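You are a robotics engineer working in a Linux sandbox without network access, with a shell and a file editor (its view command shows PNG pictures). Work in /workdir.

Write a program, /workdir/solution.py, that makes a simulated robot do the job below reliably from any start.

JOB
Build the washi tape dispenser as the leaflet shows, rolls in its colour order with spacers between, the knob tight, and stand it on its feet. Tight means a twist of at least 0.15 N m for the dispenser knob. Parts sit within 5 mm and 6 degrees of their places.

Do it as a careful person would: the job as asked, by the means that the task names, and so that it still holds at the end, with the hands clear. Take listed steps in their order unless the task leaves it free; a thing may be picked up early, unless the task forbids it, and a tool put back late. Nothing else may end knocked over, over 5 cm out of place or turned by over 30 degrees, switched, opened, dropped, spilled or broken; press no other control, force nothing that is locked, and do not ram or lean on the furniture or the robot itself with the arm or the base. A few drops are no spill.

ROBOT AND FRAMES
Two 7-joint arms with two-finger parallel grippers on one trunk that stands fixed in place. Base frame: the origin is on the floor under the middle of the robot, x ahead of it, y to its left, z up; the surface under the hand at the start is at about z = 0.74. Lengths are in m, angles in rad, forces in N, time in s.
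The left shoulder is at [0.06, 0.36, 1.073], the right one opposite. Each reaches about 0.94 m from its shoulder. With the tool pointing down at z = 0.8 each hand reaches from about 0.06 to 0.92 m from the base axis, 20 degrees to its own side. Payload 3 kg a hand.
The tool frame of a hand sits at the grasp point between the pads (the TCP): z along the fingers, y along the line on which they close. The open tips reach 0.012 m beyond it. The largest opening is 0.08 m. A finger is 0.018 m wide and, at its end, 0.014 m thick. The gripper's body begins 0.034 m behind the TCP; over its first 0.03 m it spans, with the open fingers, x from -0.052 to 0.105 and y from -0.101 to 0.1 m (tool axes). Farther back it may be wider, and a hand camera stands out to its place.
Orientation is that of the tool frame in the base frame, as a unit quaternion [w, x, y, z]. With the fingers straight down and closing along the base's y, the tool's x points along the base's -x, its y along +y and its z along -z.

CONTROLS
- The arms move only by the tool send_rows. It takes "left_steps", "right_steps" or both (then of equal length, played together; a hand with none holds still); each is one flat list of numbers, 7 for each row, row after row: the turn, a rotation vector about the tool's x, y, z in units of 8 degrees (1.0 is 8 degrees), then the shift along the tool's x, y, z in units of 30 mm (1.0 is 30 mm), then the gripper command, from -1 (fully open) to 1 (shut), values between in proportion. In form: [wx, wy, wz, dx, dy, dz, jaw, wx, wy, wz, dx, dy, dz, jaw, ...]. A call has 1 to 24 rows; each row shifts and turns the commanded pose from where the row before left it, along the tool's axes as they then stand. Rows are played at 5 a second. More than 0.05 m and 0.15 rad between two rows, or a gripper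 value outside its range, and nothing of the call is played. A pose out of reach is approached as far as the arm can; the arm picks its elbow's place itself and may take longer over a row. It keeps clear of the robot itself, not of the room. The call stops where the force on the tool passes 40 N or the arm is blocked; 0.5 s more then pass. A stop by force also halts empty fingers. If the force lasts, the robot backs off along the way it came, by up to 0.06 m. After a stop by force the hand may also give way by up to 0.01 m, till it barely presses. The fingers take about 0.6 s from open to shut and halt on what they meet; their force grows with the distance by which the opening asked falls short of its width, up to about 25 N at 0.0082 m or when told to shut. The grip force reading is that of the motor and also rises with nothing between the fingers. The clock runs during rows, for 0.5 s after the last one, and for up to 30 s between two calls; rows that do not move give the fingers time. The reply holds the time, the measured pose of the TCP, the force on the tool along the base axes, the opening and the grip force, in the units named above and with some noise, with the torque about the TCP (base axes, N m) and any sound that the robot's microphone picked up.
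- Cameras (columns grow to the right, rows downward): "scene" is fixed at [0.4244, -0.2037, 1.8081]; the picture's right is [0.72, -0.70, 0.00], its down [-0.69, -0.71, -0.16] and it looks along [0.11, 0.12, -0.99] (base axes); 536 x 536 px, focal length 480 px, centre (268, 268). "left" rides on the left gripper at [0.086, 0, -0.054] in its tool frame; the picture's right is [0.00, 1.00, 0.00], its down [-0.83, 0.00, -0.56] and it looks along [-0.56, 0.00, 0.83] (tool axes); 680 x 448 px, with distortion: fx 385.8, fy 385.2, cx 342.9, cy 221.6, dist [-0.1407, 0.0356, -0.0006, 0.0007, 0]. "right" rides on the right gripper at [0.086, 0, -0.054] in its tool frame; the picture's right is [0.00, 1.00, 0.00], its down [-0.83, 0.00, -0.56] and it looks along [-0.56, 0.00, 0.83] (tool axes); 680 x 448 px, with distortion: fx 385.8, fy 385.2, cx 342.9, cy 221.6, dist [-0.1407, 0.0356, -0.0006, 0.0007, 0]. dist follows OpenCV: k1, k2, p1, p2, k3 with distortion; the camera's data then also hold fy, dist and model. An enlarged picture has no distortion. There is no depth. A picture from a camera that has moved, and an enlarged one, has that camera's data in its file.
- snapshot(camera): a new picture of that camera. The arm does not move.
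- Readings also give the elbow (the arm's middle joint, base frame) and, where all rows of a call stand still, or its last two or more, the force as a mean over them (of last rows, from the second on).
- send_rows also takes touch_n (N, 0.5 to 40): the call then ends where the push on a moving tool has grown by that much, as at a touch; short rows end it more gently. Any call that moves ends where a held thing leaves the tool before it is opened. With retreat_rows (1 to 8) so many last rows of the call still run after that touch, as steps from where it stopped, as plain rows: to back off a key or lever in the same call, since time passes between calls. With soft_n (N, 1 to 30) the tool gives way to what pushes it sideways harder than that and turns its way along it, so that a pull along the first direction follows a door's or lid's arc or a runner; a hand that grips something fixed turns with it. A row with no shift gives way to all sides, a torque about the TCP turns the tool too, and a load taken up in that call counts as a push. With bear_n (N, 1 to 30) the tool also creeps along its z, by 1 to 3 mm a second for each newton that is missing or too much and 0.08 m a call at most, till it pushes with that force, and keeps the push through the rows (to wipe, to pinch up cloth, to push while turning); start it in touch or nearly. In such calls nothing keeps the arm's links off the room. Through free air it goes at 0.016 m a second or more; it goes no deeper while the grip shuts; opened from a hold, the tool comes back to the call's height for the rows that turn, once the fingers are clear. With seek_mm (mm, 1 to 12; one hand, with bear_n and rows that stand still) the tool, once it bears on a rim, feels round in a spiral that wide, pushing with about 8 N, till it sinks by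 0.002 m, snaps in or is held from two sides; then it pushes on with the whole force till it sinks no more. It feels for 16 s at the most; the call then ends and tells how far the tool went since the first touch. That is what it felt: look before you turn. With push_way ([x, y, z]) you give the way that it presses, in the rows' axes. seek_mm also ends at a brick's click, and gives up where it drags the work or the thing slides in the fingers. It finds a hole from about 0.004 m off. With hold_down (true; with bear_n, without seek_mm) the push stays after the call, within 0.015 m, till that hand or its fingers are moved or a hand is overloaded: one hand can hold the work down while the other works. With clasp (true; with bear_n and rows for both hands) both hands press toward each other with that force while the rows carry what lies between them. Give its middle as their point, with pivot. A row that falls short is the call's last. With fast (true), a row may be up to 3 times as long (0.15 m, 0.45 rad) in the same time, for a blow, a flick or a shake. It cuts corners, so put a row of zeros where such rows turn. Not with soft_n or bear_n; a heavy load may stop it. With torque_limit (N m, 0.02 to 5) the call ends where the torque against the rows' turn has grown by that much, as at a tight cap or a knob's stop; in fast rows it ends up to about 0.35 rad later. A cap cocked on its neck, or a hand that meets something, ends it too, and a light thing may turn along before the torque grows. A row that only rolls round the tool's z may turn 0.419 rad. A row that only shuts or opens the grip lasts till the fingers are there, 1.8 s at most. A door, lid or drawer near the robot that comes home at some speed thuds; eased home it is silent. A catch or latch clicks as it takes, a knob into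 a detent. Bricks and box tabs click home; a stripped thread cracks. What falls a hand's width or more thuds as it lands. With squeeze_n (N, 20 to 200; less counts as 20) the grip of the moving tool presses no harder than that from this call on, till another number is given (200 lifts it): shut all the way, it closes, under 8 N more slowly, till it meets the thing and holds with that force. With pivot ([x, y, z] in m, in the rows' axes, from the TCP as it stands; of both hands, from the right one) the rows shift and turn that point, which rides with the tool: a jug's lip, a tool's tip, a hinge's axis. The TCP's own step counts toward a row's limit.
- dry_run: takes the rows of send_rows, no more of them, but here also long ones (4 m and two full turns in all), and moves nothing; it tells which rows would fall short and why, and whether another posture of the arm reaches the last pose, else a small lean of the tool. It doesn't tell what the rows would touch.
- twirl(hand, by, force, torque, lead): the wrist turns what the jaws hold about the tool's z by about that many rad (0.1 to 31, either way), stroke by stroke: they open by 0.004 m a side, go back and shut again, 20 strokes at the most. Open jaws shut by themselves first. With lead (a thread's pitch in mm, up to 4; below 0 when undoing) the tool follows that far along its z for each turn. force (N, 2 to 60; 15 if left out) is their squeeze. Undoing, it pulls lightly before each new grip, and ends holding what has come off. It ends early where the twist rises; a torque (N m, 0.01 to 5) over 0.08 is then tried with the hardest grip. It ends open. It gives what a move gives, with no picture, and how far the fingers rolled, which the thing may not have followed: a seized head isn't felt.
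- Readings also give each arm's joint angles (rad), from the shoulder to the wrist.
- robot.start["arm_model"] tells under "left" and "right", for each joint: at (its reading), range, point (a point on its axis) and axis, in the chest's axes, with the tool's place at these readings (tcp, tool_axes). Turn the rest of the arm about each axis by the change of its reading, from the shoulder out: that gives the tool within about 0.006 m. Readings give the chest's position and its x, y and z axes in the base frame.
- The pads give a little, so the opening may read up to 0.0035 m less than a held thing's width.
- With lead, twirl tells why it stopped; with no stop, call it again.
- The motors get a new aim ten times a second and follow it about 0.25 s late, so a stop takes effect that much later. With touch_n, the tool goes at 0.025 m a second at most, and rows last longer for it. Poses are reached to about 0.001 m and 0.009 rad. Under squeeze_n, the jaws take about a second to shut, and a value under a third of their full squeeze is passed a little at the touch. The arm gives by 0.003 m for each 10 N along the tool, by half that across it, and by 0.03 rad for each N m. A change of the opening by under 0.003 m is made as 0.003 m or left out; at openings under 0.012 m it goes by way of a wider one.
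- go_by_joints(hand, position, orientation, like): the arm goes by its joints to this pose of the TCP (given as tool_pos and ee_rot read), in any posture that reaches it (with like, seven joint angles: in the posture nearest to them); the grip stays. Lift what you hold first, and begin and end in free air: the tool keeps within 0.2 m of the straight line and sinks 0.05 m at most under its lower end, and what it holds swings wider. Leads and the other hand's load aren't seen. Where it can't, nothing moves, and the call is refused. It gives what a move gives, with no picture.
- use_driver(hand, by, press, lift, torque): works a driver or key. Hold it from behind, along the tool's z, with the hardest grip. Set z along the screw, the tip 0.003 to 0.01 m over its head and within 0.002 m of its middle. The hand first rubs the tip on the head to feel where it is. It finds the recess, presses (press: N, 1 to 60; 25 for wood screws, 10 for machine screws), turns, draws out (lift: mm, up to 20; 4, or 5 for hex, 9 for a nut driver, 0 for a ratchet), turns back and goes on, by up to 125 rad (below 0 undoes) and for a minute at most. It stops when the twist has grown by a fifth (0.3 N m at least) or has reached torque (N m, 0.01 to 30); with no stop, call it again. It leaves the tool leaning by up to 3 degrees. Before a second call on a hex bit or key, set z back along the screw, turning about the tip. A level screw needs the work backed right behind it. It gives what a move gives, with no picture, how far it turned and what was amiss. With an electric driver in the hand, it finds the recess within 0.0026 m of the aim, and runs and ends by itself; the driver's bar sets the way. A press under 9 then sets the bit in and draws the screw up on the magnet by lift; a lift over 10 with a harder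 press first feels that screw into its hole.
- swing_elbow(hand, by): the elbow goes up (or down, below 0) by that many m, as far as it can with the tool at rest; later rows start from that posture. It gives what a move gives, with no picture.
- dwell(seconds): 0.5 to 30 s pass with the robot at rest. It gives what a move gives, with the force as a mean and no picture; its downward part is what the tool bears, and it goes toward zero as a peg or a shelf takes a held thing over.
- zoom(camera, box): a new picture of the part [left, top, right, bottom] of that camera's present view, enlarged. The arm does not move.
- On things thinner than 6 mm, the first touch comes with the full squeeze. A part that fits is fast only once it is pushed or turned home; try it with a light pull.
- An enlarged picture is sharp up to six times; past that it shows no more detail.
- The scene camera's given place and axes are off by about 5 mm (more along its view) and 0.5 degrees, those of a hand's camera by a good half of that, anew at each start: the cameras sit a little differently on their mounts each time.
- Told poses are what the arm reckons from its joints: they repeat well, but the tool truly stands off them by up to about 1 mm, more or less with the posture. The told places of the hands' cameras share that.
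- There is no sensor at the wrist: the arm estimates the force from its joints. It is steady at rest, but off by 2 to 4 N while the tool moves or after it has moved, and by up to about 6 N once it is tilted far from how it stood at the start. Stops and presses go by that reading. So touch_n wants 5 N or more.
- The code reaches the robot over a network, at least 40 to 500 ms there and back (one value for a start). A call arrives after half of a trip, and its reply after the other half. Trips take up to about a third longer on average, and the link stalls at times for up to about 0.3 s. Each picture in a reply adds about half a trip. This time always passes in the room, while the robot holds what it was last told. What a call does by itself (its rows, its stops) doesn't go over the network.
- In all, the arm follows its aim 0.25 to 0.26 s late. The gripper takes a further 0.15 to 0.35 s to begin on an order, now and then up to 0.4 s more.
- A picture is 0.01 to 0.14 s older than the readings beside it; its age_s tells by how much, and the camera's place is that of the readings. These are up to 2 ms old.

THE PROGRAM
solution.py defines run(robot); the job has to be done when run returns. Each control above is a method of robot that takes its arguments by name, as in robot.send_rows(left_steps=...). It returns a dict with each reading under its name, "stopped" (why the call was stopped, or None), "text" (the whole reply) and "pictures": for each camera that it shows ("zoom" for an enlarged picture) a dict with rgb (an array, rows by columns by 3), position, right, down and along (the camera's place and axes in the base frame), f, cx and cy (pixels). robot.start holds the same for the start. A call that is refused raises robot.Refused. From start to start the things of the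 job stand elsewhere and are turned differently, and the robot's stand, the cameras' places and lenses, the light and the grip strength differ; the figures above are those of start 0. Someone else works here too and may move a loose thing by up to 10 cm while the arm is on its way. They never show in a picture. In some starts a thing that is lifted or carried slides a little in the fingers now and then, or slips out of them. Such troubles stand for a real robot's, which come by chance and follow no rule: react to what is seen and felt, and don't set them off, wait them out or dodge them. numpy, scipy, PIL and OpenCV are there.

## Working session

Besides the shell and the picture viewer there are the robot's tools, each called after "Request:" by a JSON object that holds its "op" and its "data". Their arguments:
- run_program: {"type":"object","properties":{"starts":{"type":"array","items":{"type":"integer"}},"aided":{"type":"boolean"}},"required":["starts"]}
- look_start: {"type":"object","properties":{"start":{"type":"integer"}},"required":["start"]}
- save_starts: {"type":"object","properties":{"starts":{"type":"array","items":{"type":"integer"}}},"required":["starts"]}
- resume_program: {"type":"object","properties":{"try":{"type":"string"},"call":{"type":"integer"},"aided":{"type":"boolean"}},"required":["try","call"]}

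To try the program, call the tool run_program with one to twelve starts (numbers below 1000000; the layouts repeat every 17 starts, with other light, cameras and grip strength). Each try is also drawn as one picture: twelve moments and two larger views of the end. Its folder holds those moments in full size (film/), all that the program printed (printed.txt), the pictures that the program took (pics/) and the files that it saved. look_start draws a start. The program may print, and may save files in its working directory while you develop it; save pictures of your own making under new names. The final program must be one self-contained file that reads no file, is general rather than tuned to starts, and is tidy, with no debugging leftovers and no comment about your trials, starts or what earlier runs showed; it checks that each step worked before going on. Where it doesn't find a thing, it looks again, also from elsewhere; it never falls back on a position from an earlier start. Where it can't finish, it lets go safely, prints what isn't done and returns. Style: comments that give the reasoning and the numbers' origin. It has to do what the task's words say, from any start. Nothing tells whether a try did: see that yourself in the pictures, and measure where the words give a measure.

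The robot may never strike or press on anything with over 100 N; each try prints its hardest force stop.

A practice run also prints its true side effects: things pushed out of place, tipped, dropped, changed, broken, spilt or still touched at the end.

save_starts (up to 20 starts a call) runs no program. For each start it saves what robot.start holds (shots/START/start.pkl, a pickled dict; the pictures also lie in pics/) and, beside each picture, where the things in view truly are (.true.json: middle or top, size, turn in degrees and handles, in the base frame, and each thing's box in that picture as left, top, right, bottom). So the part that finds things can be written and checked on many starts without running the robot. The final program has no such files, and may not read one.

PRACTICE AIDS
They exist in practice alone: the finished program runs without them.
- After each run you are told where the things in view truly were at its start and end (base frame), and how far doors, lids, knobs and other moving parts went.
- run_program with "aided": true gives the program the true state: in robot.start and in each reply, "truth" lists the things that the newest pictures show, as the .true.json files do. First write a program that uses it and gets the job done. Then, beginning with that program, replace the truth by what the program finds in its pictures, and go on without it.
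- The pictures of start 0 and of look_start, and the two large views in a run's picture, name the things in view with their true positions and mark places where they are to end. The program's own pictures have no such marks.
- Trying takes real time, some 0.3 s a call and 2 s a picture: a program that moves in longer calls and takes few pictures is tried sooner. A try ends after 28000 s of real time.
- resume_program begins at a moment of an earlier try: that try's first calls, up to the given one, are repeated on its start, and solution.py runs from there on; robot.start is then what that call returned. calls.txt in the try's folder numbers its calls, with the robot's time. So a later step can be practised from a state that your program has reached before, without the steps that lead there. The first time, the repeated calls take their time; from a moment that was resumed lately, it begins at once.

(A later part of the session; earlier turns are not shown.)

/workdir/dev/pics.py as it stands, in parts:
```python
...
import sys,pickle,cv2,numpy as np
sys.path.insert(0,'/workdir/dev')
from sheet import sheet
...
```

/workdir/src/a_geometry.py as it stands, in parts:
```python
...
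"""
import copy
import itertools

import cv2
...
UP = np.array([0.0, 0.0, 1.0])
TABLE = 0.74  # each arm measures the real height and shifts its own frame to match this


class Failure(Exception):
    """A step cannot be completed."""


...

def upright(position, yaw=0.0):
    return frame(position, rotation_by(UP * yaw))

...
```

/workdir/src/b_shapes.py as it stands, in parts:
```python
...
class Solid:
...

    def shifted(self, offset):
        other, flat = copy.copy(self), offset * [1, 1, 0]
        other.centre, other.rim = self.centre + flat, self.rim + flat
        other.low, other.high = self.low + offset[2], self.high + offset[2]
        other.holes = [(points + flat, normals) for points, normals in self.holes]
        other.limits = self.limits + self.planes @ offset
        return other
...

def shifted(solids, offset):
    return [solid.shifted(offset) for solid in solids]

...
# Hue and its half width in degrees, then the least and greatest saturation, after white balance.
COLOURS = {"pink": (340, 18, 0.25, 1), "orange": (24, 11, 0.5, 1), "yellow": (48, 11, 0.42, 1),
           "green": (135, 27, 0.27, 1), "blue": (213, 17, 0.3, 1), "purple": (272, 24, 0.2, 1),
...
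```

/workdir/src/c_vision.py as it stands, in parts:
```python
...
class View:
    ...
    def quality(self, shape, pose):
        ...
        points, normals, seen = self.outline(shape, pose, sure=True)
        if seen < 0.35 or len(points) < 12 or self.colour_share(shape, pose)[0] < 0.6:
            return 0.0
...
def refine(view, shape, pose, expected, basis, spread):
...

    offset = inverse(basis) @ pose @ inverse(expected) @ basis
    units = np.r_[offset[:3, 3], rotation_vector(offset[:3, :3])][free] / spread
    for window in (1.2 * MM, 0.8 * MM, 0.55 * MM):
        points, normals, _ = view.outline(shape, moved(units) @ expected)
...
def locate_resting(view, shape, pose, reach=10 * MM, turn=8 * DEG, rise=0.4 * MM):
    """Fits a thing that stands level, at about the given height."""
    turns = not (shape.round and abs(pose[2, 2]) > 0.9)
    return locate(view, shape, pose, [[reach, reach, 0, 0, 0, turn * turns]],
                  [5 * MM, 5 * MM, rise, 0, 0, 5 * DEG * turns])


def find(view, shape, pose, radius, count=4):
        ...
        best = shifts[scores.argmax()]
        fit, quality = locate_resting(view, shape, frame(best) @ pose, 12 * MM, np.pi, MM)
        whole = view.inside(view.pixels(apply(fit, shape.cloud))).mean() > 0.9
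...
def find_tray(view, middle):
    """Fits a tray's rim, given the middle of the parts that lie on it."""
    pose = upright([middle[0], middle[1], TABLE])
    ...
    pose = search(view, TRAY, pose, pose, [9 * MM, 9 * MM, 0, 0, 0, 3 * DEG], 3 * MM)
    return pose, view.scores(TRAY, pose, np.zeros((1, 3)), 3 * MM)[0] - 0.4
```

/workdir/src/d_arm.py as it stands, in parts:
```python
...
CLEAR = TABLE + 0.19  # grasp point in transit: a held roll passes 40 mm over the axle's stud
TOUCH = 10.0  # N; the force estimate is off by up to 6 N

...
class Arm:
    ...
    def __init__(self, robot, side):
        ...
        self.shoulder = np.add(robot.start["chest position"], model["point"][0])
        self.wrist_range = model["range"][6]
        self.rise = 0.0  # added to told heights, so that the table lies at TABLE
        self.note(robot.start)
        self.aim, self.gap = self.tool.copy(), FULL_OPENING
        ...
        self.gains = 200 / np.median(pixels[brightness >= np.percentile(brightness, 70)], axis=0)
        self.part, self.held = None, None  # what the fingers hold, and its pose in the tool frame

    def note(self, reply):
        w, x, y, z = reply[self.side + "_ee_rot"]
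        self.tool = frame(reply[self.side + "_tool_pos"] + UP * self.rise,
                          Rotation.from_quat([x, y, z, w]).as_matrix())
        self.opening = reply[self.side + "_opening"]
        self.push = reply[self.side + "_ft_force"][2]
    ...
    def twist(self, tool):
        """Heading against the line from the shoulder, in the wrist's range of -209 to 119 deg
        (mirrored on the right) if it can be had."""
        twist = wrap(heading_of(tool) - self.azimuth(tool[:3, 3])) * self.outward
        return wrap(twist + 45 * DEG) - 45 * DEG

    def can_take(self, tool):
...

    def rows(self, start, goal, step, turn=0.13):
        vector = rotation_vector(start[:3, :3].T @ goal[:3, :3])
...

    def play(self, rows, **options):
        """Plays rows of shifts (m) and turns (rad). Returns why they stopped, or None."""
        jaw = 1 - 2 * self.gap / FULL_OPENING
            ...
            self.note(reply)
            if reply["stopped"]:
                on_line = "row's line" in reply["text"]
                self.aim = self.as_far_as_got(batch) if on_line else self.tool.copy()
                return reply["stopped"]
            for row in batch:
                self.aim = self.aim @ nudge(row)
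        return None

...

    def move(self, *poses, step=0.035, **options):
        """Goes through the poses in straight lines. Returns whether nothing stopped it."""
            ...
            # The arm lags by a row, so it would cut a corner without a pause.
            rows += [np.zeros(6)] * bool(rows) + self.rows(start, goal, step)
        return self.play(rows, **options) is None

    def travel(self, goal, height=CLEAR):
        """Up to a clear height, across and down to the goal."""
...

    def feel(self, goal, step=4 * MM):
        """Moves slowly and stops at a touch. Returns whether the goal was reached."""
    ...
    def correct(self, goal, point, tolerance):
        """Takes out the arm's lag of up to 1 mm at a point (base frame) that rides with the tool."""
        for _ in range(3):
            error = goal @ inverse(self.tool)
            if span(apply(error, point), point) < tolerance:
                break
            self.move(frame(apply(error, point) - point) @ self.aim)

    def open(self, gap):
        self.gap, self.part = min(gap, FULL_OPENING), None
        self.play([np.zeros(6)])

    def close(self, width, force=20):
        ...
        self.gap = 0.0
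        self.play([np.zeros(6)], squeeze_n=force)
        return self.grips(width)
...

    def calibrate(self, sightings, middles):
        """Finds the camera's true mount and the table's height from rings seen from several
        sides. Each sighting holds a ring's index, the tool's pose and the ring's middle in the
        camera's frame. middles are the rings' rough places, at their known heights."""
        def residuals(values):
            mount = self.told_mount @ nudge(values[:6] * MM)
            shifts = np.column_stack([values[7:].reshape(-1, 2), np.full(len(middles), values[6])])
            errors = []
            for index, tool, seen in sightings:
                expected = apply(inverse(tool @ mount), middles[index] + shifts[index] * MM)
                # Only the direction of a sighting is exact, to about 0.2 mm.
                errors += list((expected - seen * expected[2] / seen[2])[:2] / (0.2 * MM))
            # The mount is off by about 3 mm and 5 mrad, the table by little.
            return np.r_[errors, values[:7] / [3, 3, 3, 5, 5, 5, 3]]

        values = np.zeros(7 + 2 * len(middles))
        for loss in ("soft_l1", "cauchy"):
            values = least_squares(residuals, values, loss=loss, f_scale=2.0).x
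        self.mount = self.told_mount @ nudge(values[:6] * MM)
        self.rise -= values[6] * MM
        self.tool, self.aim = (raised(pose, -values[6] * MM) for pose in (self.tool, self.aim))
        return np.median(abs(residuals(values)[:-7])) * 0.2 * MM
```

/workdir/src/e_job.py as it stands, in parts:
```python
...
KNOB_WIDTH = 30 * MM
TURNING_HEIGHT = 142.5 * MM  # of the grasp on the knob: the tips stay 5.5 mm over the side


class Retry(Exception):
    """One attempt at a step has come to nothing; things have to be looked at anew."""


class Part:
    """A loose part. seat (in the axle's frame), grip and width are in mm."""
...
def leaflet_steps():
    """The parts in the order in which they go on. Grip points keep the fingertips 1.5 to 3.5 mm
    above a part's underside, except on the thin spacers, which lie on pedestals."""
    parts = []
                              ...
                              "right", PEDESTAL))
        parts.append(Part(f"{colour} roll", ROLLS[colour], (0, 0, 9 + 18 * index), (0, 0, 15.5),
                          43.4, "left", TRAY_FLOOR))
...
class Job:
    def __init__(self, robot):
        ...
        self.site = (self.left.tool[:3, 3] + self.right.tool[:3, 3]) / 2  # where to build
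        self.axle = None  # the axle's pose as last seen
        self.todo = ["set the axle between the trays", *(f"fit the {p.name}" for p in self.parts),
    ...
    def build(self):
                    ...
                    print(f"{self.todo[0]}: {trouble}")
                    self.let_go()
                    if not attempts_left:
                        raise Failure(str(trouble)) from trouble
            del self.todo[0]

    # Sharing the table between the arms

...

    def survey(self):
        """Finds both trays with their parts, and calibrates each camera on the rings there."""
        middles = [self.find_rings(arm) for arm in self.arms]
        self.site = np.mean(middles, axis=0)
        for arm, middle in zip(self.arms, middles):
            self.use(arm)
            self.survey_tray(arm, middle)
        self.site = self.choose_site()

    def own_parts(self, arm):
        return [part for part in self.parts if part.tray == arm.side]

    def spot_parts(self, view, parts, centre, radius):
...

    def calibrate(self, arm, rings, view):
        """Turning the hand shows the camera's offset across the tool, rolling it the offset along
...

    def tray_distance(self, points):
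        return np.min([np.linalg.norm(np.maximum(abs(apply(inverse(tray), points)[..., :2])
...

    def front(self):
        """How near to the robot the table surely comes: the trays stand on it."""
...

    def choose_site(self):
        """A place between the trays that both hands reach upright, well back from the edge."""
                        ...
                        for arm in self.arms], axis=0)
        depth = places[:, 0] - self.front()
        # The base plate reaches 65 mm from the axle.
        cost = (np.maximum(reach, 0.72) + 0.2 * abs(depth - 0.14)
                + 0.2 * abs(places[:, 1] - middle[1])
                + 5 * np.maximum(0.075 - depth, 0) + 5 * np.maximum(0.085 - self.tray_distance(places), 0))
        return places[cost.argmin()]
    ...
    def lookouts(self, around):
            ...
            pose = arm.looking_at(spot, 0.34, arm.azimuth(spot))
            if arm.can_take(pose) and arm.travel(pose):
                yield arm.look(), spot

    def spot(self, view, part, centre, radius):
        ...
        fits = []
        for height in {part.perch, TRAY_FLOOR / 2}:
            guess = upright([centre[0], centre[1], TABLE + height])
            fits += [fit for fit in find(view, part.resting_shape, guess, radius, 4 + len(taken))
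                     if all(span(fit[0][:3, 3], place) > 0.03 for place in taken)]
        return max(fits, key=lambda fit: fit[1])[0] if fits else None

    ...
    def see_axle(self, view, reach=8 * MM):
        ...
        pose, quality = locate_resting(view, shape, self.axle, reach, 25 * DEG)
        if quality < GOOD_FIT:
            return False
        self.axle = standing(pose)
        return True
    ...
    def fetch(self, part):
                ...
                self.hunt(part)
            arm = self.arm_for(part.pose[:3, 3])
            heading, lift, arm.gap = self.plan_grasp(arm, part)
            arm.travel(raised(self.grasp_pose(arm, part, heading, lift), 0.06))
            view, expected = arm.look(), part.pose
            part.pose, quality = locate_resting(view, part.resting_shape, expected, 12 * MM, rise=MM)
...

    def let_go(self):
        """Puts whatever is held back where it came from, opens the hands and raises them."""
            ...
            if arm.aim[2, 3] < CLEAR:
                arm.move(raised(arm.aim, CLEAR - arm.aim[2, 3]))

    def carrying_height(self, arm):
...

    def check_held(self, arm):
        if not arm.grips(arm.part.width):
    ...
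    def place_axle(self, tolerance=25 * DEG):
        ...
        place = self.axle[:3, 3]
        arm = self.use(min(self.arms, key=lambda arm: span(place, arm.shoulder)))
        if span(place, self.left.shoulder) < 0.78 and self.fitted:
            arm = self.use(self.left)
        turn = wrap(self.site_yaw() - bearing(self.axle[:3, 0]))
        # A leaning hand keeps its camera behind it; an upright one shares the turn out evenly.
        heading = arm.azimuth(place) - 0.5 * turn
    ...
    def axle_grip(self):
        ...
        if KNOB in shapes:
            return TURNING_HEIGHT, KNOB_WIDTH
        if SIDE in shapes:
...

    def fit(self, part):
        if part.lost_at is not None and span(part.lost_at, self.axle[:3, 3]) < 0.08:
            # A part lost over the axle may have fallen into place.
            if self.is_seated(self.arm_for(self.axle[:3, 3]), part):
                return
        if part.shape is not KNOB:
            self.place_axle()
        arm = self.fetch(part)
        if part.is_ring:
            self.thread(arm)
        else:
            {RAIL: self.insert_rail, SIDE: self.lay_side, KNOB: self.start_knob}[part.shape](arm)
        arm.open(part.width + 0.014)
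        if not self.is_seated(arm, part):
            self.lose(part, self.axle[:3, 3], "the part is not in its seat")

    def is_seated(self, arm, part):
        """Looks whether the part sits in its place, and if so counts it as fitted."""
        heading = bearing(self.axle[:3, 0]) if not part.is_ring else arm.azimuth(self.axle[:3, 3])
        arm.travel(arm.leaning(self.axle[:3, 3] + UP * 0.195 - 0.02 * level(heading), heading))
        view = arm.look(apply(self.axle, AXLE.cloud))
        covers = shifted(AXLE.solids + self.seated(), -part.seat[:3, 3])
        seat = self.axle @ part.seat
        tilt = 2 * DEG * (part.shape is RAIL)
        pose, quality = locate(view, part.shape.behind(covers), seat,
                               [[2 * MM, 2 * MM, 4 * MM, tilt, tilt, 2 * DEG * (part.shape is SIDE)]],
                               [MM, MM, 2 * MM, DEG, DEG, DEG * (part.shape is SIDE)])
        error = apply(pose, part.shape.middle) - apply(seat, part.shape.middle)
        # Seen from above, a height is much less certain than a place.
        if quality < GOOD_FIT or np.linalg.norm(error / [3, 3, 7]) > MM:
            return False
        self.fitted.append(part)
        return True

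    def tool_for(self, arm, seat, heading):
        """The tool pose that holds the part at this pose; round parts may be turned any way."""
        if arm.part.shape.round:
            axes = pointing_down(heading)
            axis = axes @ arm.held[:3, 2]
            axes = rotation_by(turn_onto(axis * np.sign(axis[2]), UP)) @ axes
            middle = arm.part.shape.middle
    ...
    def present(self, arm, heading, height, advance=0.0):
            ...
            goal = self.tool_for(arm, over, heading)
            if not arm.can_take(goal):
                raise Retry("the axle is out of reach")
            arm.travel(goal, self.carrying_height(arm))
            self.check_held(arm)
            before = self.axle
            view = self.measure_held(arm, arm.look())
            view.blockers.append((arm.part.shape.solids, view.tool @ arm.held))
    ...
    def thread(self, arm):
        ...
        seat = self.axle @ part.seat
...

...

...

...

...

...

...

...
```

```bash
cd /workdir
cat > /tmp/e1.py <<'EOF'
import sys; sys.path.insert(0,'/workdir/dev')
from sub import sub
sub('a_geometry.py','''TABLE = 0.74  # each arm measures the real height and shifts its own frame to match this


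class Failure(Exception):
    """A step cannot be completed."""
''','''TABLE = 0.74  # given with the job


class Failure(Exception):
    """A step cannot be completed."""


class Retry(Exception):
    """One attempt at a step has come to nothing; things have to be looked at anew."""
''')
sub('a_geometry.py','import copy\n','import contextlib\nimport copy\n')
sub('e_job.py','''class Retry(Exception):
    """One attempt at a step has come to nothing; things have to be looked at anew."""


''','')
# vision
sub('c_vision.py','''    turns = not (shape.round and abs(pose[2, 2]) > 0.9)
    return locate(view, shape, pose, [[reach, reach, 0, 0, 0, turn * turns]],
                  [5 * MM, 5 * MM, rise, 0, 0, 5 * DEG * turns])
''','''    if shape.round and abs(pose[2, 2]) > 0.9:
        turn = 0
    reaches = [[reach, reach, 0, 0, 0, angle] for angle in sorted({min(turn, 25 * DEG), turn})]
    return locate(view, shape, pose, reaches, [5 * MM, 5 * MM, rise, 0, 0, min(turn, 5 * DEG)])
''')
sub('c_vision.py','12 * MM, np.pi, MM)','12 * MM, np.pi, 0)')
# arm
sub('d_arm.py','''        self.wrist_range = model["range"][6]
        self.rise = 0.0  # added to told heights, so that the table lies at TABLE
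''','')
sub('d_arm.py','''        self.tool = frame(reply[self.side + "_tool_pos"] + UP * self.rise,
                          Rotation.from_quat([x, y, z, w]).as_matrix())
''','''        axes = Rotation.from_quat([x, y, z, w]).as_matrix()
        self.tool = frame(reply[self.side + "_tool_pos"], axes)
''')
sub('d_arm.py','''        """Heading against the line from the shoulder, in the wrist's range of -209 to 119 deg
        (mirrored on the right) if it can be had."""
        twist = wrap(heading_of(tool) - self.azimuth(tool[:3, 3])) * self.outward
        return wrap(twist + 45 * DEG) - 45 * DEG
''','''        """The heading against the line from the shoulder. It is about the angle of the last
        joint, whose range is -209 to 119 deg."""
        twist = wrap(heading_of(tool) - self.azimuth(tool[:3, 3])) * self.outward
        return wrap(twist + 45 * DEG) - 45 * DEG

    def spin_to(self, goal):
        """The turn about the vertical on the way to a goal; the short way round might lead
        through the wrist's stop."""
        twist = self.wrist + wrap(self.twist(self.aim) - self.wrist)
        swing = wrap(self.azimuth(goal[:3, 3]) - self.azimuth(self.aim[:3, 3]))
        return swing + (self.twist(goal) - twist) * self.outward
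''')
s=open('/workdir/src/d_arm.py').read()
a=s.index('    def rows(self'); b=s.index('    def play(')
s=s[:a]+'''    @staticmethod
    def rows(start, goal, step, spin=0.0):
        """Rows along a straight line, of which spin is a turn about the vertical."""
        shift = goal[:3, 3] - start[:3, 3]
        tilt = rotation_vector(start[:3, :3].T @ rotation_by(-UP * spin) @ goal[:3, :3])
        count = max(np.linalg.norm(shift) / step, (abs(spin) + np.linalg.norm(tilt)) / 0.14, 1)
        poses = [frame(start[:3, 3] + shift * share,
                       rotation_by(UP * spin * share) @ start[:3, :3] @ rotation_by(tilt * share))
                 for share in np.linspace(0, 1, int(np.ceil(count)) + 1)]
        return [offset(a, b) for a, b in zip(poses, poses[1:])]

'''+s[b:]
a=s.index('    def travel(self'); b=s.index('    def feel(')
s=s[:a]+'''    def travel(self, goal):
        """Up to a clear height, across and down to the goal."""
        start, end = (raised(pose, max(0, self.clear_height() - pose[2, 3]))
                      for pose in (self.aim, goal))
        rows = self.rows(start, end, STRIDE, self.spin_to(goal))
        if start[2, 3] > self.aim[2, 3]:
            rows = self.rows(self.aim, start, STRIDE) + [PAUSE] + rows
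        if end[2, 3] > goal[2, 3]:
            rows += [PAUSE] + self.rows(end, goal, STRIDE)
        if not self.play(rows):
            raise Retry("the arm was stopped on its way")
        # Rows are relative, so errors in the aim would add up. What the tool is off by in free
        # air is such an error, plus about 0.5 mm of friction in the joints.
        if discrepancy(self.tool, goal) > 4 * MM:
            self.aim = self.tool.copy()
            self.move(goal)
        else:
            self.aim = self.aim @ nudge(offset(self.aim, self.tool) / 2)

    def clear_height(self):
        """The height at which the hand and what it holds pass 20 mm over the axle's stud."""
        overhang = apply(self.held, self.part.shape.cloud)[:, 2].max() if self.part else 0
        return max(CLEAR, TABLE + AXLE_HEIGHT + 0.02 + overhang)

    def rise(self):
        if self.aim[2, 3] < self.clear_height():
            self.move(raised(self.aim, self.clear_height() - self.aim[2, 3]), step=0.02)

'''+s[b:]
a=s.index('    def calibrate(self')
s=s[:a]+'''    def calibrate(self, sightings, middles):
        """Finds the camera's true mount from rings seen from several sides, and returns the
        error that is left. Each sighting holds a ring's index, the tool's pose and the ring's
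        middle in the camera's frame. middles are the rings' rough places, at their known heights.
        """
        def residuals(values):
            mount = self.told_mount @ nudge(values[:6] * MM)
            places = middles + values[6:].reshape(-1, 2) @ np.eye(2, 3) * MM
            errors = []
            for index, tool, seen in sightings:
                expected = apply(inverse(tool @ mount), places[index])
                # Only the direction of a sighting is exact, to about 0.2 mm.
                errors += list((expected - seen * expected[2] / seen[2])[:2] / (0.2 * MM))
            return np.r_[errors, values[:6] / [3, 3, 3, 5, 5, 5]]  # off by 3 mm and 5 mrad

        values = np.zeros(6 + 2 * len(middles))
        for loss in ("soft_l1", "cauchy"):
            values = least_squares(residuals, values, loss=loss, f_scale=2.0).x
        self.mount = self.told_mount @ nudge(values[:6] * MM)
        return np.median(abs(residuals(values)[:-6])) * 0.2 * MM


'''
open('/workdir/src/d_arm.py','w').write(s)
sub('a_geometry.py','''def upright(''','''def offset(start, goal):
    """The six numbers that nudge one pose onto another."""
    step = inverse(start) @ goal
    return np.r_[step[:3, 3], rotation_vector(step[:3, :3])]


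def upright(''')
sub('c_vision.py','''    offset = inverse(basis) @ pose @ inverse(expected) @ basis
    units = np.r_[offset[:3, 3], rotation_vector(offset[:3, :3])][free] / spread
''','''    units = offset(basis, pose @ inverse(expected) @ basis)[free] / spread
''')
sub('b_shapes.py','''    def shifted(self, offset):
        other, flat = copy.copy(self), offset * [1, 1, 0]''','''    def shifted(self, shift):
        other, flat = copy.copy(self), shift * [1, 1, 0]''')
sub('b_shapes.py','self.low + offset[2], self.high + offset[2]','self.low + shift[2], self.high + shift[2]')
sub('b_shapes.py','self.planes @ offset','self.planes @ shift')
sub('b_shapes.py','''def shifted(solids, offset):
    return [solid.shifted(offset) for solid in solids]''','''def shifted(solids, shift):
    return [solid.shifted(shift) for solid in solids]''')
sub('b_shapes.py','"pink": (340, 18, 0.25, 1)','"pink": (333, 25, 0.25, 1)')
sub('d_arm.py','TOUCH = 10.0','STRIDE, PAUSE = 0.035, np.zeros(6)  # the longest row, and one that stands still\nTOUCH = 10.0')
sub('d_arm.py','Returns why they stopped, or None."""','Returns whether nothing stopped them."""')
sub('d_arm.py','''            if reply["stopped"]:
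                on_line''','''            if reply["stopped"] or "out of reach" in reply["text"]:
                on_line''')
sub('d_arm.py','''                return reply["stopped"]
''','''                return False
''')
sub('d_arm.py','''                self.aim = self.aim @ nudge(row)
        return None''','''                self.aim = self.aim @ nudge(row)
        return True''')
sub('d_arm.py','step=0.035, **options','step=STRIDE, **options')
sub('d_arm.py','''            rows += [np.zeros(6)] * bool(rows) + self.rows(start, goal, step)
        return self.play(rows, **options) is None''','''            rows += [PAUSE] * bool(rows) + self.rows(start, goal, step)
        return self.play(rows, **options)''')
sub('d_arm.py','''        """Takes out the arm's lag of up to 1 mm at a point (base frame) that rides with the tool."""
        for _ in range(3):
            error = goal @ inverse(self.tool)
            if span(apply(error, point), point) < tolerance:
                break
            self.move(frame(apply(error, point) - point) @ self.aim)
''','''        """Takes out the arm's lag of up to 1 mm at a point that rides with the tool. Small steps
        overshoot as the joints break loose, so each one takes out only a share."""
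        for share in (0.7, 0.5, 0.5, 0.3, 0.3, 0.3):
            error = point - apply(self.tool @ inverse(goal), point)
            if np.hypot(*error[:2]) < tolerance:
                break
            self.move(frame(error * share) @ self.aim)
''')
sub('d_arm.py','''        self.gap, self.part = min(gap, FULL_OPENING), None
        self.play([np.zeros(6)])''','''        self.gap, self.part = min(gap, FULL_OPENING), None
        self.play([PAUSE])''')
sub('d_arm.py','self.play([np.zeros(6)], squeeze_n=force)','self.play([PAUSE], squeeze_n=force)')
EOF
python /tmp/e1.py; python - <<'EOF'
import sys,cv2,numpy as np
sys.path.insert(0,'/workdir/dev')
from lib import *
# hue statistics of the knob and purple roll in held pictures
from pics import load
for s in (0,1,3,7,8,10,12,13,14,16):
    L=load(f'014_start{s}')
    px=cv2.imdecode(L[0][2]['pictures']['left']['rgb'],1)[:300].reshape(-1,3).astype(float);b=px.sum(1);g=200/np.median(px[b>=np.percentile(b,70)],axis=0)
    out=[]
    for n,(name,kw,r) in enumerate(L):
        if name=='snapshot' and kw['camera']=='left' and n>20:
            k=n
            while 'left_opening' not in L[k][2] or L[k][0]!='send_rows': k-=1
            op=L[k][2]['left_opening']
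            if L[k][1].get('left_steps',[0])[-1]!=1: continue
            im=cv2.imdecode(r['pictures']['left']['rgb'],1)*g
            hsv=cv2.cvtColor(cv2.GaussianBlur(im.astype(np.float32),(0,0),2),cv2.COLOR_RGB2HSV)
            if .027<op<.031: out.append(('knob',hsv[405,343].round(2),hsv[350,343].round(2)))
    print(s,out[:1])
EOF
```

```text
0 [('knob', array([331.94,   0.46, 127.28], dtype=float32), array([328.64,   0.37, 244.5 ], dtype=float32))]
1 [('knob', array([339.12,   0.48, 118.77], dtype=float32), array([341.37,   0.45, 208.21], dtype=float32))]
3 [('knob', array([335.5 ,   0.46, 160.3 ], dtype=float32), array([315.34,   0.26, 264.84], dtype=float32))]
7 [('knob', array([320.89,   0.39, 138.88], dtype=float32), array([314.93,   0.28, 298.48], dtype=float32))]
8 [('knob', array([339.42,   0.48, 133.48], dtype=float32), array([339.02,   0.43, 256.88], dtype=float32))]
10 [('knob', array([335.34,   0.43, 154.4 ], dtype=float32), array([336.52,   0.43, 271.61], dtype=float32))]
12 [('knob', array([338.18,   0.46, 175.  ], dtype=float32), array([336.33,   0.43, 275.55], dtype=float32))]
13 [('knob', array([334.19,   0.45, 146.28], dtype=float32), array([334.58,   0.43, 246.85], dtype=float32))]
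14 [('knob', array([116.68,   0.08, 153.4 ], dtype=float32), array([340.9 ,   0.5 , 154.53], dtype=float32))]
16 [('knob', array([335.69,   0.45, 150.25], dtype=float32), array([307.39,   0.22, 206.81], dtype=float32))]
```

```bash
cd /workdir; cat > /tmp/e2.py <<'EOF'
import sys; sys.path.insert(0,'/workdir/dev')
from sub import sub
F='e_job.py'
def between(a,b,new):
    s=open('/workdir/src/'+F).read(); i=s.index(a); j=s.index(b,i)
    open('/workdir/src/'+F,'w').write(s[:i]+new+s[j:])
sub('c_vision.py','[0] < 0.6:','[0] < 0.5:')
sub(F,'''TURNING_HEIGHT = 142.5 * MM  # of the grasp on the knob: the tips stay 5.5 mm over the side
''','''SIDE_TOP = 125 * MM  # over the table, where the tightened knob rests
''')
sub(F,'''Grip points keep the fingertips 1.5 to 3.5 mm
    above a part's underside''','''Grip points keep the fingertips 1.5 to 5.5 mm
    above a part's underside''')
sub(F,'(0, 0, 15.5),','(0, 0, 17.5),')
between('''        self.axle = None  # the axle's''','    # Sharing the table','''        self.front = None  # how near to the robot the table surely comes
        self.axle = None  # the axle's pose as last seen
        self.tray_drawn = False
        self.todo = [("find the parts", self.survey),
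                     ("set the axle between the trays", self.place_axle),
                     *((f"fit the {p.name}", functools.partial(self.fit, p)) for p in self.parts),
                     ("tighten the knob", self.tighten),
                     ("stand the dispenser on its feet", self.stand)]

    def build(self):
        attempts = 0
        while self.todo:
            name, step = self.todo[0]
            try:
                step()
                self.todo, attempts = self.todo[1:], 0
            except Retry as trouble:
                attempts += 1
                if attempts == ATTEMPTS:
                    raise Failure(str(trouble)) from trouble
                print(f"Trying again to {name}: {trouble}.")
                self.withdraw()

    def withdraw(self):
        """Raises both hands. They keep a loose part, and let go of anything else."""
        for arm in self.arms:
            if arm.gap == 0 and arm.part is None:
                arm.open(arm.opening + 0.014)
            arm.rise()

    def finish(self):
        """Leaves both hands empty and well away from the work."""
        self.withdraw()
        for arm in self.arms:
            with contextlib.suppress(Retry):
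                if arm.part is not None:
                    self.put_back(arm)
                self.park(arm)

''')
sub('a_geometry.py','import itertools\n','import functools\nimport itertools\n')
between('    def survey(self):','    def own_parts','''    def survey(self):
        """Calibrates each camera on the rings of its arm's tray, and notes what lies there."""
        middles = [self.find_rings(arm) for arm in self.arms]
        self.site, self.stands = np.mean(middles, axis=0), []
        for arm, middle in zip(self.arms, middles):
            self.calibrate(self.use(arm), middle)
            self.survey_tray(arm, middle)
        corners = lattice([TRAY_HALF, TRAY_HALF, 0], TRAY_HALF)
        self.front = np.mean([apply(tray, corners)[:, 0].min() for tray in self.trays.values()])
        self.site = self.choose_site()

''')
between('    def own_parts','    def tray_distance','''    def own_parts(self, arm, rings_only=False):
        return [part for part in self.parts
                if part.tray == arm.side and (part.is_ring or not rings_only)]

    def spot_parts(self, view, parts, centre, radius):
        """Notes the poses of the parts that the view shows on their perches, and returns these."""
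        for shape in dict.fromkeys(part.resting_shape for part in parts):
            alike = [part for part in parts if part.resting_shape is shape]
            guess = upright([centre[0], centre[1], TABLE + alike[0].perch])
            poses = [pose for pose, _ in find(view, shape, guess, radius, 3 + len(alike))]
            # Of like parts the one nearest to the site is taken first.
            poses = sorted(poses[:len(alike)], key=lambda pose: span(pose[:3, 3], self.site))
            for part, pose in itertools.zip_longest(alike, poses):
                part.pose = pose
        return [part for part in parts if part.pose is not None]

    def find_rings(self, arm):
        """The middle of the rings on an arm's tray, from the start picture or from further ones."""
        def views():
            yield arm.first_view
            for x, y in ((0.68, 0.3), (0.55, 0.3), (0.8, 0.3), (0.68, 0.5), (0.68, 0.1)):
                self.use(arm).travel(arm.looking_at(np.array([x, y * arm.outward, TABLE]), 0.45, 0))
                yield arm.look()

        for view in views():
            centre = apply(view.camera, [0, 0, 0.4])
            rings = self.spot_parts(view, self.own_parts(arm, rings_only=True), centre, 0.4)
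            if len(rings) >= 2:
                return np.mean([ring.pose[:3, 3] for ring in rings], axis=0)
        raise Failure(f"the {arm.side} tray was not found")

    def overviews(self, arm, middle):
        """Aimed beyond the middle of the rings, these views take in the tray's far row as well."""
        for distance in (0.4, 0.46, 0.34):
            arm.travel(arm.looking_at(middle + [0.05, 0, 0], distance, 0))
            yield arm.look()

    def calibrate(self, arm, middle):
        """Turning the hand shows the camera's offset across the tool, rolling it the offset along
        the tool, and a near view tells its offset from its angle."""
        for view in self.overviews(arm, middle):
            rings = self.spot_parts(view, self.own_parts(arm, rings_only=True), middle, 0.2)
            if len(rings) >= 4:
                break
        else:
            raise Retry(f"too few rings show on the {arm.side} tray")
        middles = np.array([apply(ring.pose, ring.shape.middle) for ring in rings])
        centre = middles.mean(0)
        poses = [arm.looking_at(centre, 0.3, arm.azimuth(centre) + turn * DEG, roll * DEG)
                 for turn, roll in ((80, 0), (15, 22), (-15, -22), (-80, 0))]
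        # The near view is taken over the nearest rings, well away from the upright rail.
        nearest = middles[middles[:, 0] < middles[:, 0].min() + 0.05].mean(0)
        poses.append(arm.looking_at(nearest + [0.025, 0, 0], 0.18, 0))
        views = [view]
        for pose in poses:
            arm.travel(pose)
            views.append(arm.look())
        sightings = []
        for view, (index, ring) in itertools.product(views, enumerate(rings)):
            fit, quality = locate_resting(view, ring.shape, ring.pose, 14 * MM, rise=3 * MM)
            if quality > GOOD_FIT and view.outline(ring.shape, fit)[2] > 0.95:
                seen = apply(inverse(view.camera) @ fit, ring.shape.middle)
                sightings.append((index, view.tool, seen))
        if len(sightings) < 10 or arm.calibrate(sightings, middles) > 0.6 * MM:
            raise Retry(f"the {arm.side} camera could not be calibrated")

    def survey_tray(self, arm, middle):
        parts, tray = self.own_parts(arm), None
        for view in self.overviews(arm, middle):
            found = self.spot_parts(view, parts, middle, 0.2)
            if len(found) >= 3:
                tray = find_tray(view, np.mean([part.pose[:3, 3] for part in found], axis=0))
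            if tray is not None and len(found) == len(parts):
                break
        if tray is None:
            raise Retry(f"the {arm.side} tray's rim does not show")
        self.trays[arm.side] = tray
        for part in found:
            if part.shape in STANDS:
                place = inverse(tray) @ standing(part.pose)
                self.stands.append((arm.side, STANDS[part.shape], place))

''')
between('    def front(self):','    def choose_site','')
sub(F,'places[:, 0] - self.front()','places[:, 0] - self.front')
sub(F,'self.front() + 0.09','self.front + 0.09')
sub(F,'''                + 0.2 * abs(places[:, 1] - middle[1])
                + 5 * np.maximum(0.075 - depth, 0) + 5 * np.maximum(0.085 - self.tray_distance(places), 0))''','''                + 0.2 * abs(places[:, 1] - middle[1]) + 5 * np.maximum(0.075 - depth, 0)
                + 5 * np.maximum(0.085 - self.tray_distance(places), 0))''')
sub('c_vision.py','''    """Fits a tray's rim, given the middle of the parts that lie on it."""''','''    """The pose of a tray, given the middle of the parts that lie on it, or None."""''')
sub('c_vision.py','''    return pose, view.scores(TRAY, pose, np.zeros((1, 3)), 3 * MM)[0] - 0.4
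''','''    # Of the score, 0.4 comes from having no colour to match.
    return pose if view.scores(TRAY, pose, np.zeros((1, 3)), 3 * MM)[0] > 0.7 else None


''')
sub('d_arm.py','''        self.part, self.held = None, None''','''        self.first_view = self.view(self.lens)
        self.part, self.held = None, None''')
sub(F,'''            if arm.can_take(pose) and arm.travel(pose):
                yield arm.look(), spot
''','''            if arm.can_take(pose):
                arm.travel(pose)
                yield arm.look(), spot
''')
sub(F,'''        for height in {part.perch, TRAY_FLOOR / 2}:
            guess = upright([centre[0], centre[1], TABLE + height])
            fits += [fit for fit in find(view, part.resting_shape, guess, radius, 4 + len(taken))
                     if all(span(fit[0][:3, 3], place) > 0.03 for place in taken)]
''','''        for height in {part.perch, TRAY_FLOOR, 0}:
            guess = upright([centre[0], centre[1], TABLE + height])
            for pose, quality in find(view, part.resting_shape, guess, radius, 4 + len(taken)):
                if ((self.ground(pose[:3, 3]) > TABLE) == (height > 0)
                        and all(span(pose[:3, 3], place) > 0.03 for place in taken)):
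                    fits.append((pose, quality))
''')
sub(F,'''            arm = self.arm_for(part.pose[:3, 3])
            heading, lift''','''            arm = self.arm_for(part.pose[:3, 3])
            if part.shape is SIDE:
                self.draw_tray(arm, part)
            heading, lift''')
between('    def let_go(self):','    def check_held','''    def draw_tray(self, arm, part):
        """Draws the side's tray nearer by an empty pedestal if the hand could only reach the side
        leaning, with one pad above its edge. By 36 mm at most: the tray may not end 50 mm off."""
        spare = arm.spare_reach(frame(apply(part.pose, part.grip), pointing_down(0)))
        tray, azimuth = self.trays[part.tray], arm.azimuth(part.pose[:3, 3])
        pedestals = [(tray @ pose)[:3, 3] for side, _, pose in self.stands if side == part.tray]
        if spare > 4 * MM or self.tray_drawn or self.ground(part.pose[:3, 3]) == TABLE:
            return
        pedestal = min(pedestals, key=lambda place: span(place, arm.shoulder))
        # Closing along the tray's diagonal, the fingers pass between the neighbouring pedestals.
        heading = bearing(tray[:3, 0]) + 45 * DEG
        grasp = frame(pedestal + UP * (TRAY_FLOOR + 2 * MM + FINGERTIP), pointing_down(heading))
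        arm.gap = 0.056
        arm.travel(raised(grasp, 0.025))
        if not arm.feel(grasp, 5 * MM) or not arm.close(0.04):
            raise Retry("the fingers missed the tray's pedestal")
        shift = frame(-level(azimuth) * min(14 * MM - spare, 36 * MM))
        self.tray_drawn = True
        arm.feel(shift @ grasp)
        arm.open(0.056)
        shift = frame((arm.tool - grasp)[:3, 3] * [1, 1, 0])
        self.trays[part.tray], part.pose = shift @ tray, shift @ part.pose

    def put_back(self, arm):
        """Returns the held part to where it was taken from."""
        back = arm.part.pose @ inverse(arm.held)
        arm.travel(raised(back, 0.035))
        arm.correct(raised(back, 0.035), back[:3, 3], 0.5 * MM)
        arm.feel(back)
        arm.open(arm.opening + 0.012)
        arm.rise()

''')
sub(F,'''        if quality < GOOD_FIT:
            raise Retry("the part cannot be made out in the fingers")''','''        if quality < GOOD_FIT:
            self.put_back(arm)
            raise Retry("the part cannot be made out in the fingers")''')
sub(F,'''        arm = self.use(min(self.arms, key=lambda arm: span(place, arm.shoulder)))
        if span(place, self.left.shoulder) < 0.78 and self.fitted:
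            arm = self.use(self.left)
''','''        arm = min(self.arms, key=lambda arm: span(place, arm.shoulder))
        arm = self.use(self.left if self.fitted and span(place, self.left.shoulder) < 0.78 else arm)
''')
sub(F,'return TURNING_HEIGHT, KNOB_WIDTH','return 142.5 * MM, KNOB_WIDTH')
between('    def fit(self, part):','    def tool_for','''    def fit(self, part):
        arm = next((arm for arm in self.arms if arm.part is part), None)
        if arm is None:
            # A part lost over the axle may have fallen into place.
            if part.pose is None and part.lost_at is not None:
                over_axle = span(part.lost_at, self.axle[:3, 3]) < 0.08
                if over_axle and self.is_seated(self.arm_for(self.axle[:3, 3]), part):
                    return
            if part.shape is not KNOB:  # until then, side and rail lie loose
                self.place_axle()
            arm = self.fetch(part)
        self.check_held(arm)
        if part.is_ring:
            self.thread(arm)
        else:
            {RAIL: self.insert_rail, SIDE: self.lay_side, KNOB: self.start_knob}[part.shape](arm)
        arm.open(part.width + 0.014)
        if not self.is_seated(arm, part):
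            self.lose(part, self.axle[:3, 3], "the part is not in its seat")

    def is_seated(self, arm, part):
        """Looks whether the part sits in its place, and if so counts it as fitted."""
        shape = part.shape.behind(shifted(AXLE.solids + self.seated(), -part.seat[:3, 3]))
        tilt, turn = 2 * DEG * (part.shape is RAIL), 2 * DEG * (part.shape is SIDE)
        facing = arm.azimuth(self.axle[:3, 3]) if part.is_ring else bearing(self.axle[:3, 0])
        self.fitted.append(part)
        for heading in (facing, facing - 50 * DEG, facing + 50 * DEG):
            arm.travel(arm.leaning(self.axle[:3, 3] + UP * 0.195 - 0.02 * level(heading), heading))
            view = arm.look(apply(self.axle, AXLE.cloud))
            if heading != facing:  # perhaps the part is on, but the axle has been nudged
                self.see_axle(view)
            seat = self.axle @ part.seat
            pose, quality = locate(view, shape, seat, [[2 * MM, 2 * MM, 4 * MM, tilt, tilt, turn]],
                                   [MM, MM, 2 * MM, DEG, DEG, turn / 2])
            error = apply(pose, shape.middle) - apply(seat, shape.middle)
            # Seen from above, a height is much less certain than a place.
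            if quality > GOOD_FIT and np.linalg.norm(error / [3, 3, 6]) < MM:
                return True
        self.fitted.pop()
        return False

''')
sub(F,'''            if not arm.can_take(goal):
                raise Retry("the axle is out of reach")
            arm.travel(goal, self.carrying_height(arm))
            self.check_held(arm)
            before = self.axle
''','''            if not arm.can_take(goal):
                break
            arm.travel(goal)
            before = self.axle
''')
sub(F,'''        self.let_go()
        self.hunt_axle()
        raise Retry("the axle has moved")
''','''        self.put_back(arm)
        self.hunt_axle()
        raise Retry("the axle has moved")
''')
sub(F,'''        # The stud may come within 5 mm of the palm, which begins 34 mm behind the grasp point.
        stud_depth = (arm.held[2, 3] + 29 * MM)''','''        # The stud may come within 3 mm of the palm, which begins 34 mm behind the grasp point.
        stud_depth = (arm.held[2, 3] + 31 * MM)''')
between('    def tighten(self):','    # Standing it up','''    def tighten(self):
        """Screws the knob down in strokes, pressing so that the cloth holds the dispenser still.

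        The cloth holds about 0.014 N m for each newton, and then lets the dispenser turn along.
        Under a light press that tells that the knob is home. When it happens under 14 to 20 N,
        the knob has taken 0.2 to 0.3 N m, and as it can never take much more, the thread is safe.
        The arm's own torque reading is too noisy for this.
        """
        self.place_axle(np.pi)
        arm = self.use(self.left)
        self.inspect_axle(arm, bearing(self.axle[:3, 0]))
        arm.gap = KNOB_WIDTH + 0.012
        grasp = self.turning_grasp(arm, heading_of(arm.aim))
        arm.move(raised(grasp, 0.025))
        if not arm.feel(grasp, 5 * MM):
            raise Retry("the fingers met something on the way down")
        for _ in range(12):  # the thread takes six turns, which are eight strokes
            along, _ = self.stroke(arm, 11, 280 * DEG)
            if along > 30 * DEG:  # it creeps by up to 15 deg while the knob still runs
                along, press = self.stroke(arm, 20, 30 * DEG)
                if along > 6 * DEG and press >= 14:
                    self.fitted[-1].seat = frame(UP * SIDE_TOP)
                    return
        raise Retry("the knob does not come tight")

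    def turning_grasp(self, arm, heading):
        """The fingertips stay 8 mm over the side, as they may slide down the knob when pressing."""
        return arm.leaning(self.axle[:3, 3] + UP * (SIDE_TOP + 8 * MM + FINGERTIP), heading)

    def stroke(self, arm, press, angle):
        """Grips the knob, presses (N) and turns it. Returns how far the dispenser turned along,
        and how hard the hand still pressed on the knob at the end."""
        def clear_of_side():  # fingertips on the side would drive that instead of the knob
            return arm.tool[2, 3] - FINGERTIP > TABLE + SIDE_TOP + 2 * MM

        # The stroke lies in the middle of the wrist's range.
        grasp = self.turning_grasp(arm, arm.azimuth(self.axle[:3, 3]) + angle / 2 - 40 * DEG)
        arm.play(arm.rows(arm.aim, grasp, 0.02, arm.spin_to(grasp)))
        if not arm.close(KNOB_WIDTH, 200):
            raise Retry("the fingers missed the knob")
        idle = arm.push
        for _ in range(3):
            missing = press - (arm.push - idle)
            if missing > 2 and clear_of_side():  # arm and pads together give by 0.6 mm for 1 N
                arm.move(raised(arm.aim, -missing * 0.6 * MM), step=3 * MM)
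        done = clear_of_side() and arm.play([np.r_[0, 0, 0, 0, 0, angle / 12]] * 12)
        press = arm.push - idle if done and clear_of_side() else 0
        arm.move(raised(arm.aim, grasp[2, 3] - arm.aim[2, 3]))
        arm.open(KNOB_WIDTH + 0.012)
        seat = self.fitted[-2].seat
        knob = shifted(KNOB.solids, self.fitted[-1].seat[:3, 3] - seat[:3, 3])
        side, quality = locate_resting(arm.look(), Shape(SIDE.solids, knob), self.axle @ seat,
                                       8 * MM, np.pi)
        if quality < GOOD_FIT:
            raise Retry("the side cannot be made out")
        before, self.axle = self.axle, standing(side)
        return abs(wrap(bearing(self.axle[:3, 0]) - bearing(before[:3, 0]))), press

''')
sub(F,'''        arm = self.use(self.left)
        self.place_axle(12 * DEG)
''','''        self.place_axle(12 * DEG)
        arm = self.use(self.left)
''')
sub(F,'arm.travel(grasp @ frame([0, 0, -0.04]), CLEAR + 0.02)','arm.travel(grasp @ frame([0, 0, -0.04]))')
sub(F,'''        arm.move(raised(arm.aim, CLEAR - arm.aim[2, 3]))
        if not self.is_standing''','''        arm.rise()
        if not self.is_standing''')
between('def run(robot):','for arm in job.arms','''def run(robot):
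    job = Job(robot)
    try:
        job.build()
    except (Failure, robot.Refused) as trouble:
        print(f"Stopped: {trouble}. Not done: {'; '.join(name for name, _ in job.todo)}.")
    job.finish()
    ''')
s=open('/workdir/src/'+F).read(); s=s[:s.index('    job.finish()')]+'    job.finish()\n'; open('/workdir/src/'+F,'w').write(s)
Z='z_dev.py'
sub(Z,' rise {s.rise*1e3:.2f}','')
sub(Z,'s.front():.3f','s.front:.3f')
EOF
python /tmp/e2.py; ./mk.sh; grep -n "carrying_height\|let_go\|\.rise\b\|TURNING_HEIGHT\|wrist_range" solution.py; python -m pyflakes solution.py 2>/dev/null | head
```

```text
1712 solution.py
938:            arm.rise()
1267:        arm.rise()
1588:        arm.rise()
```

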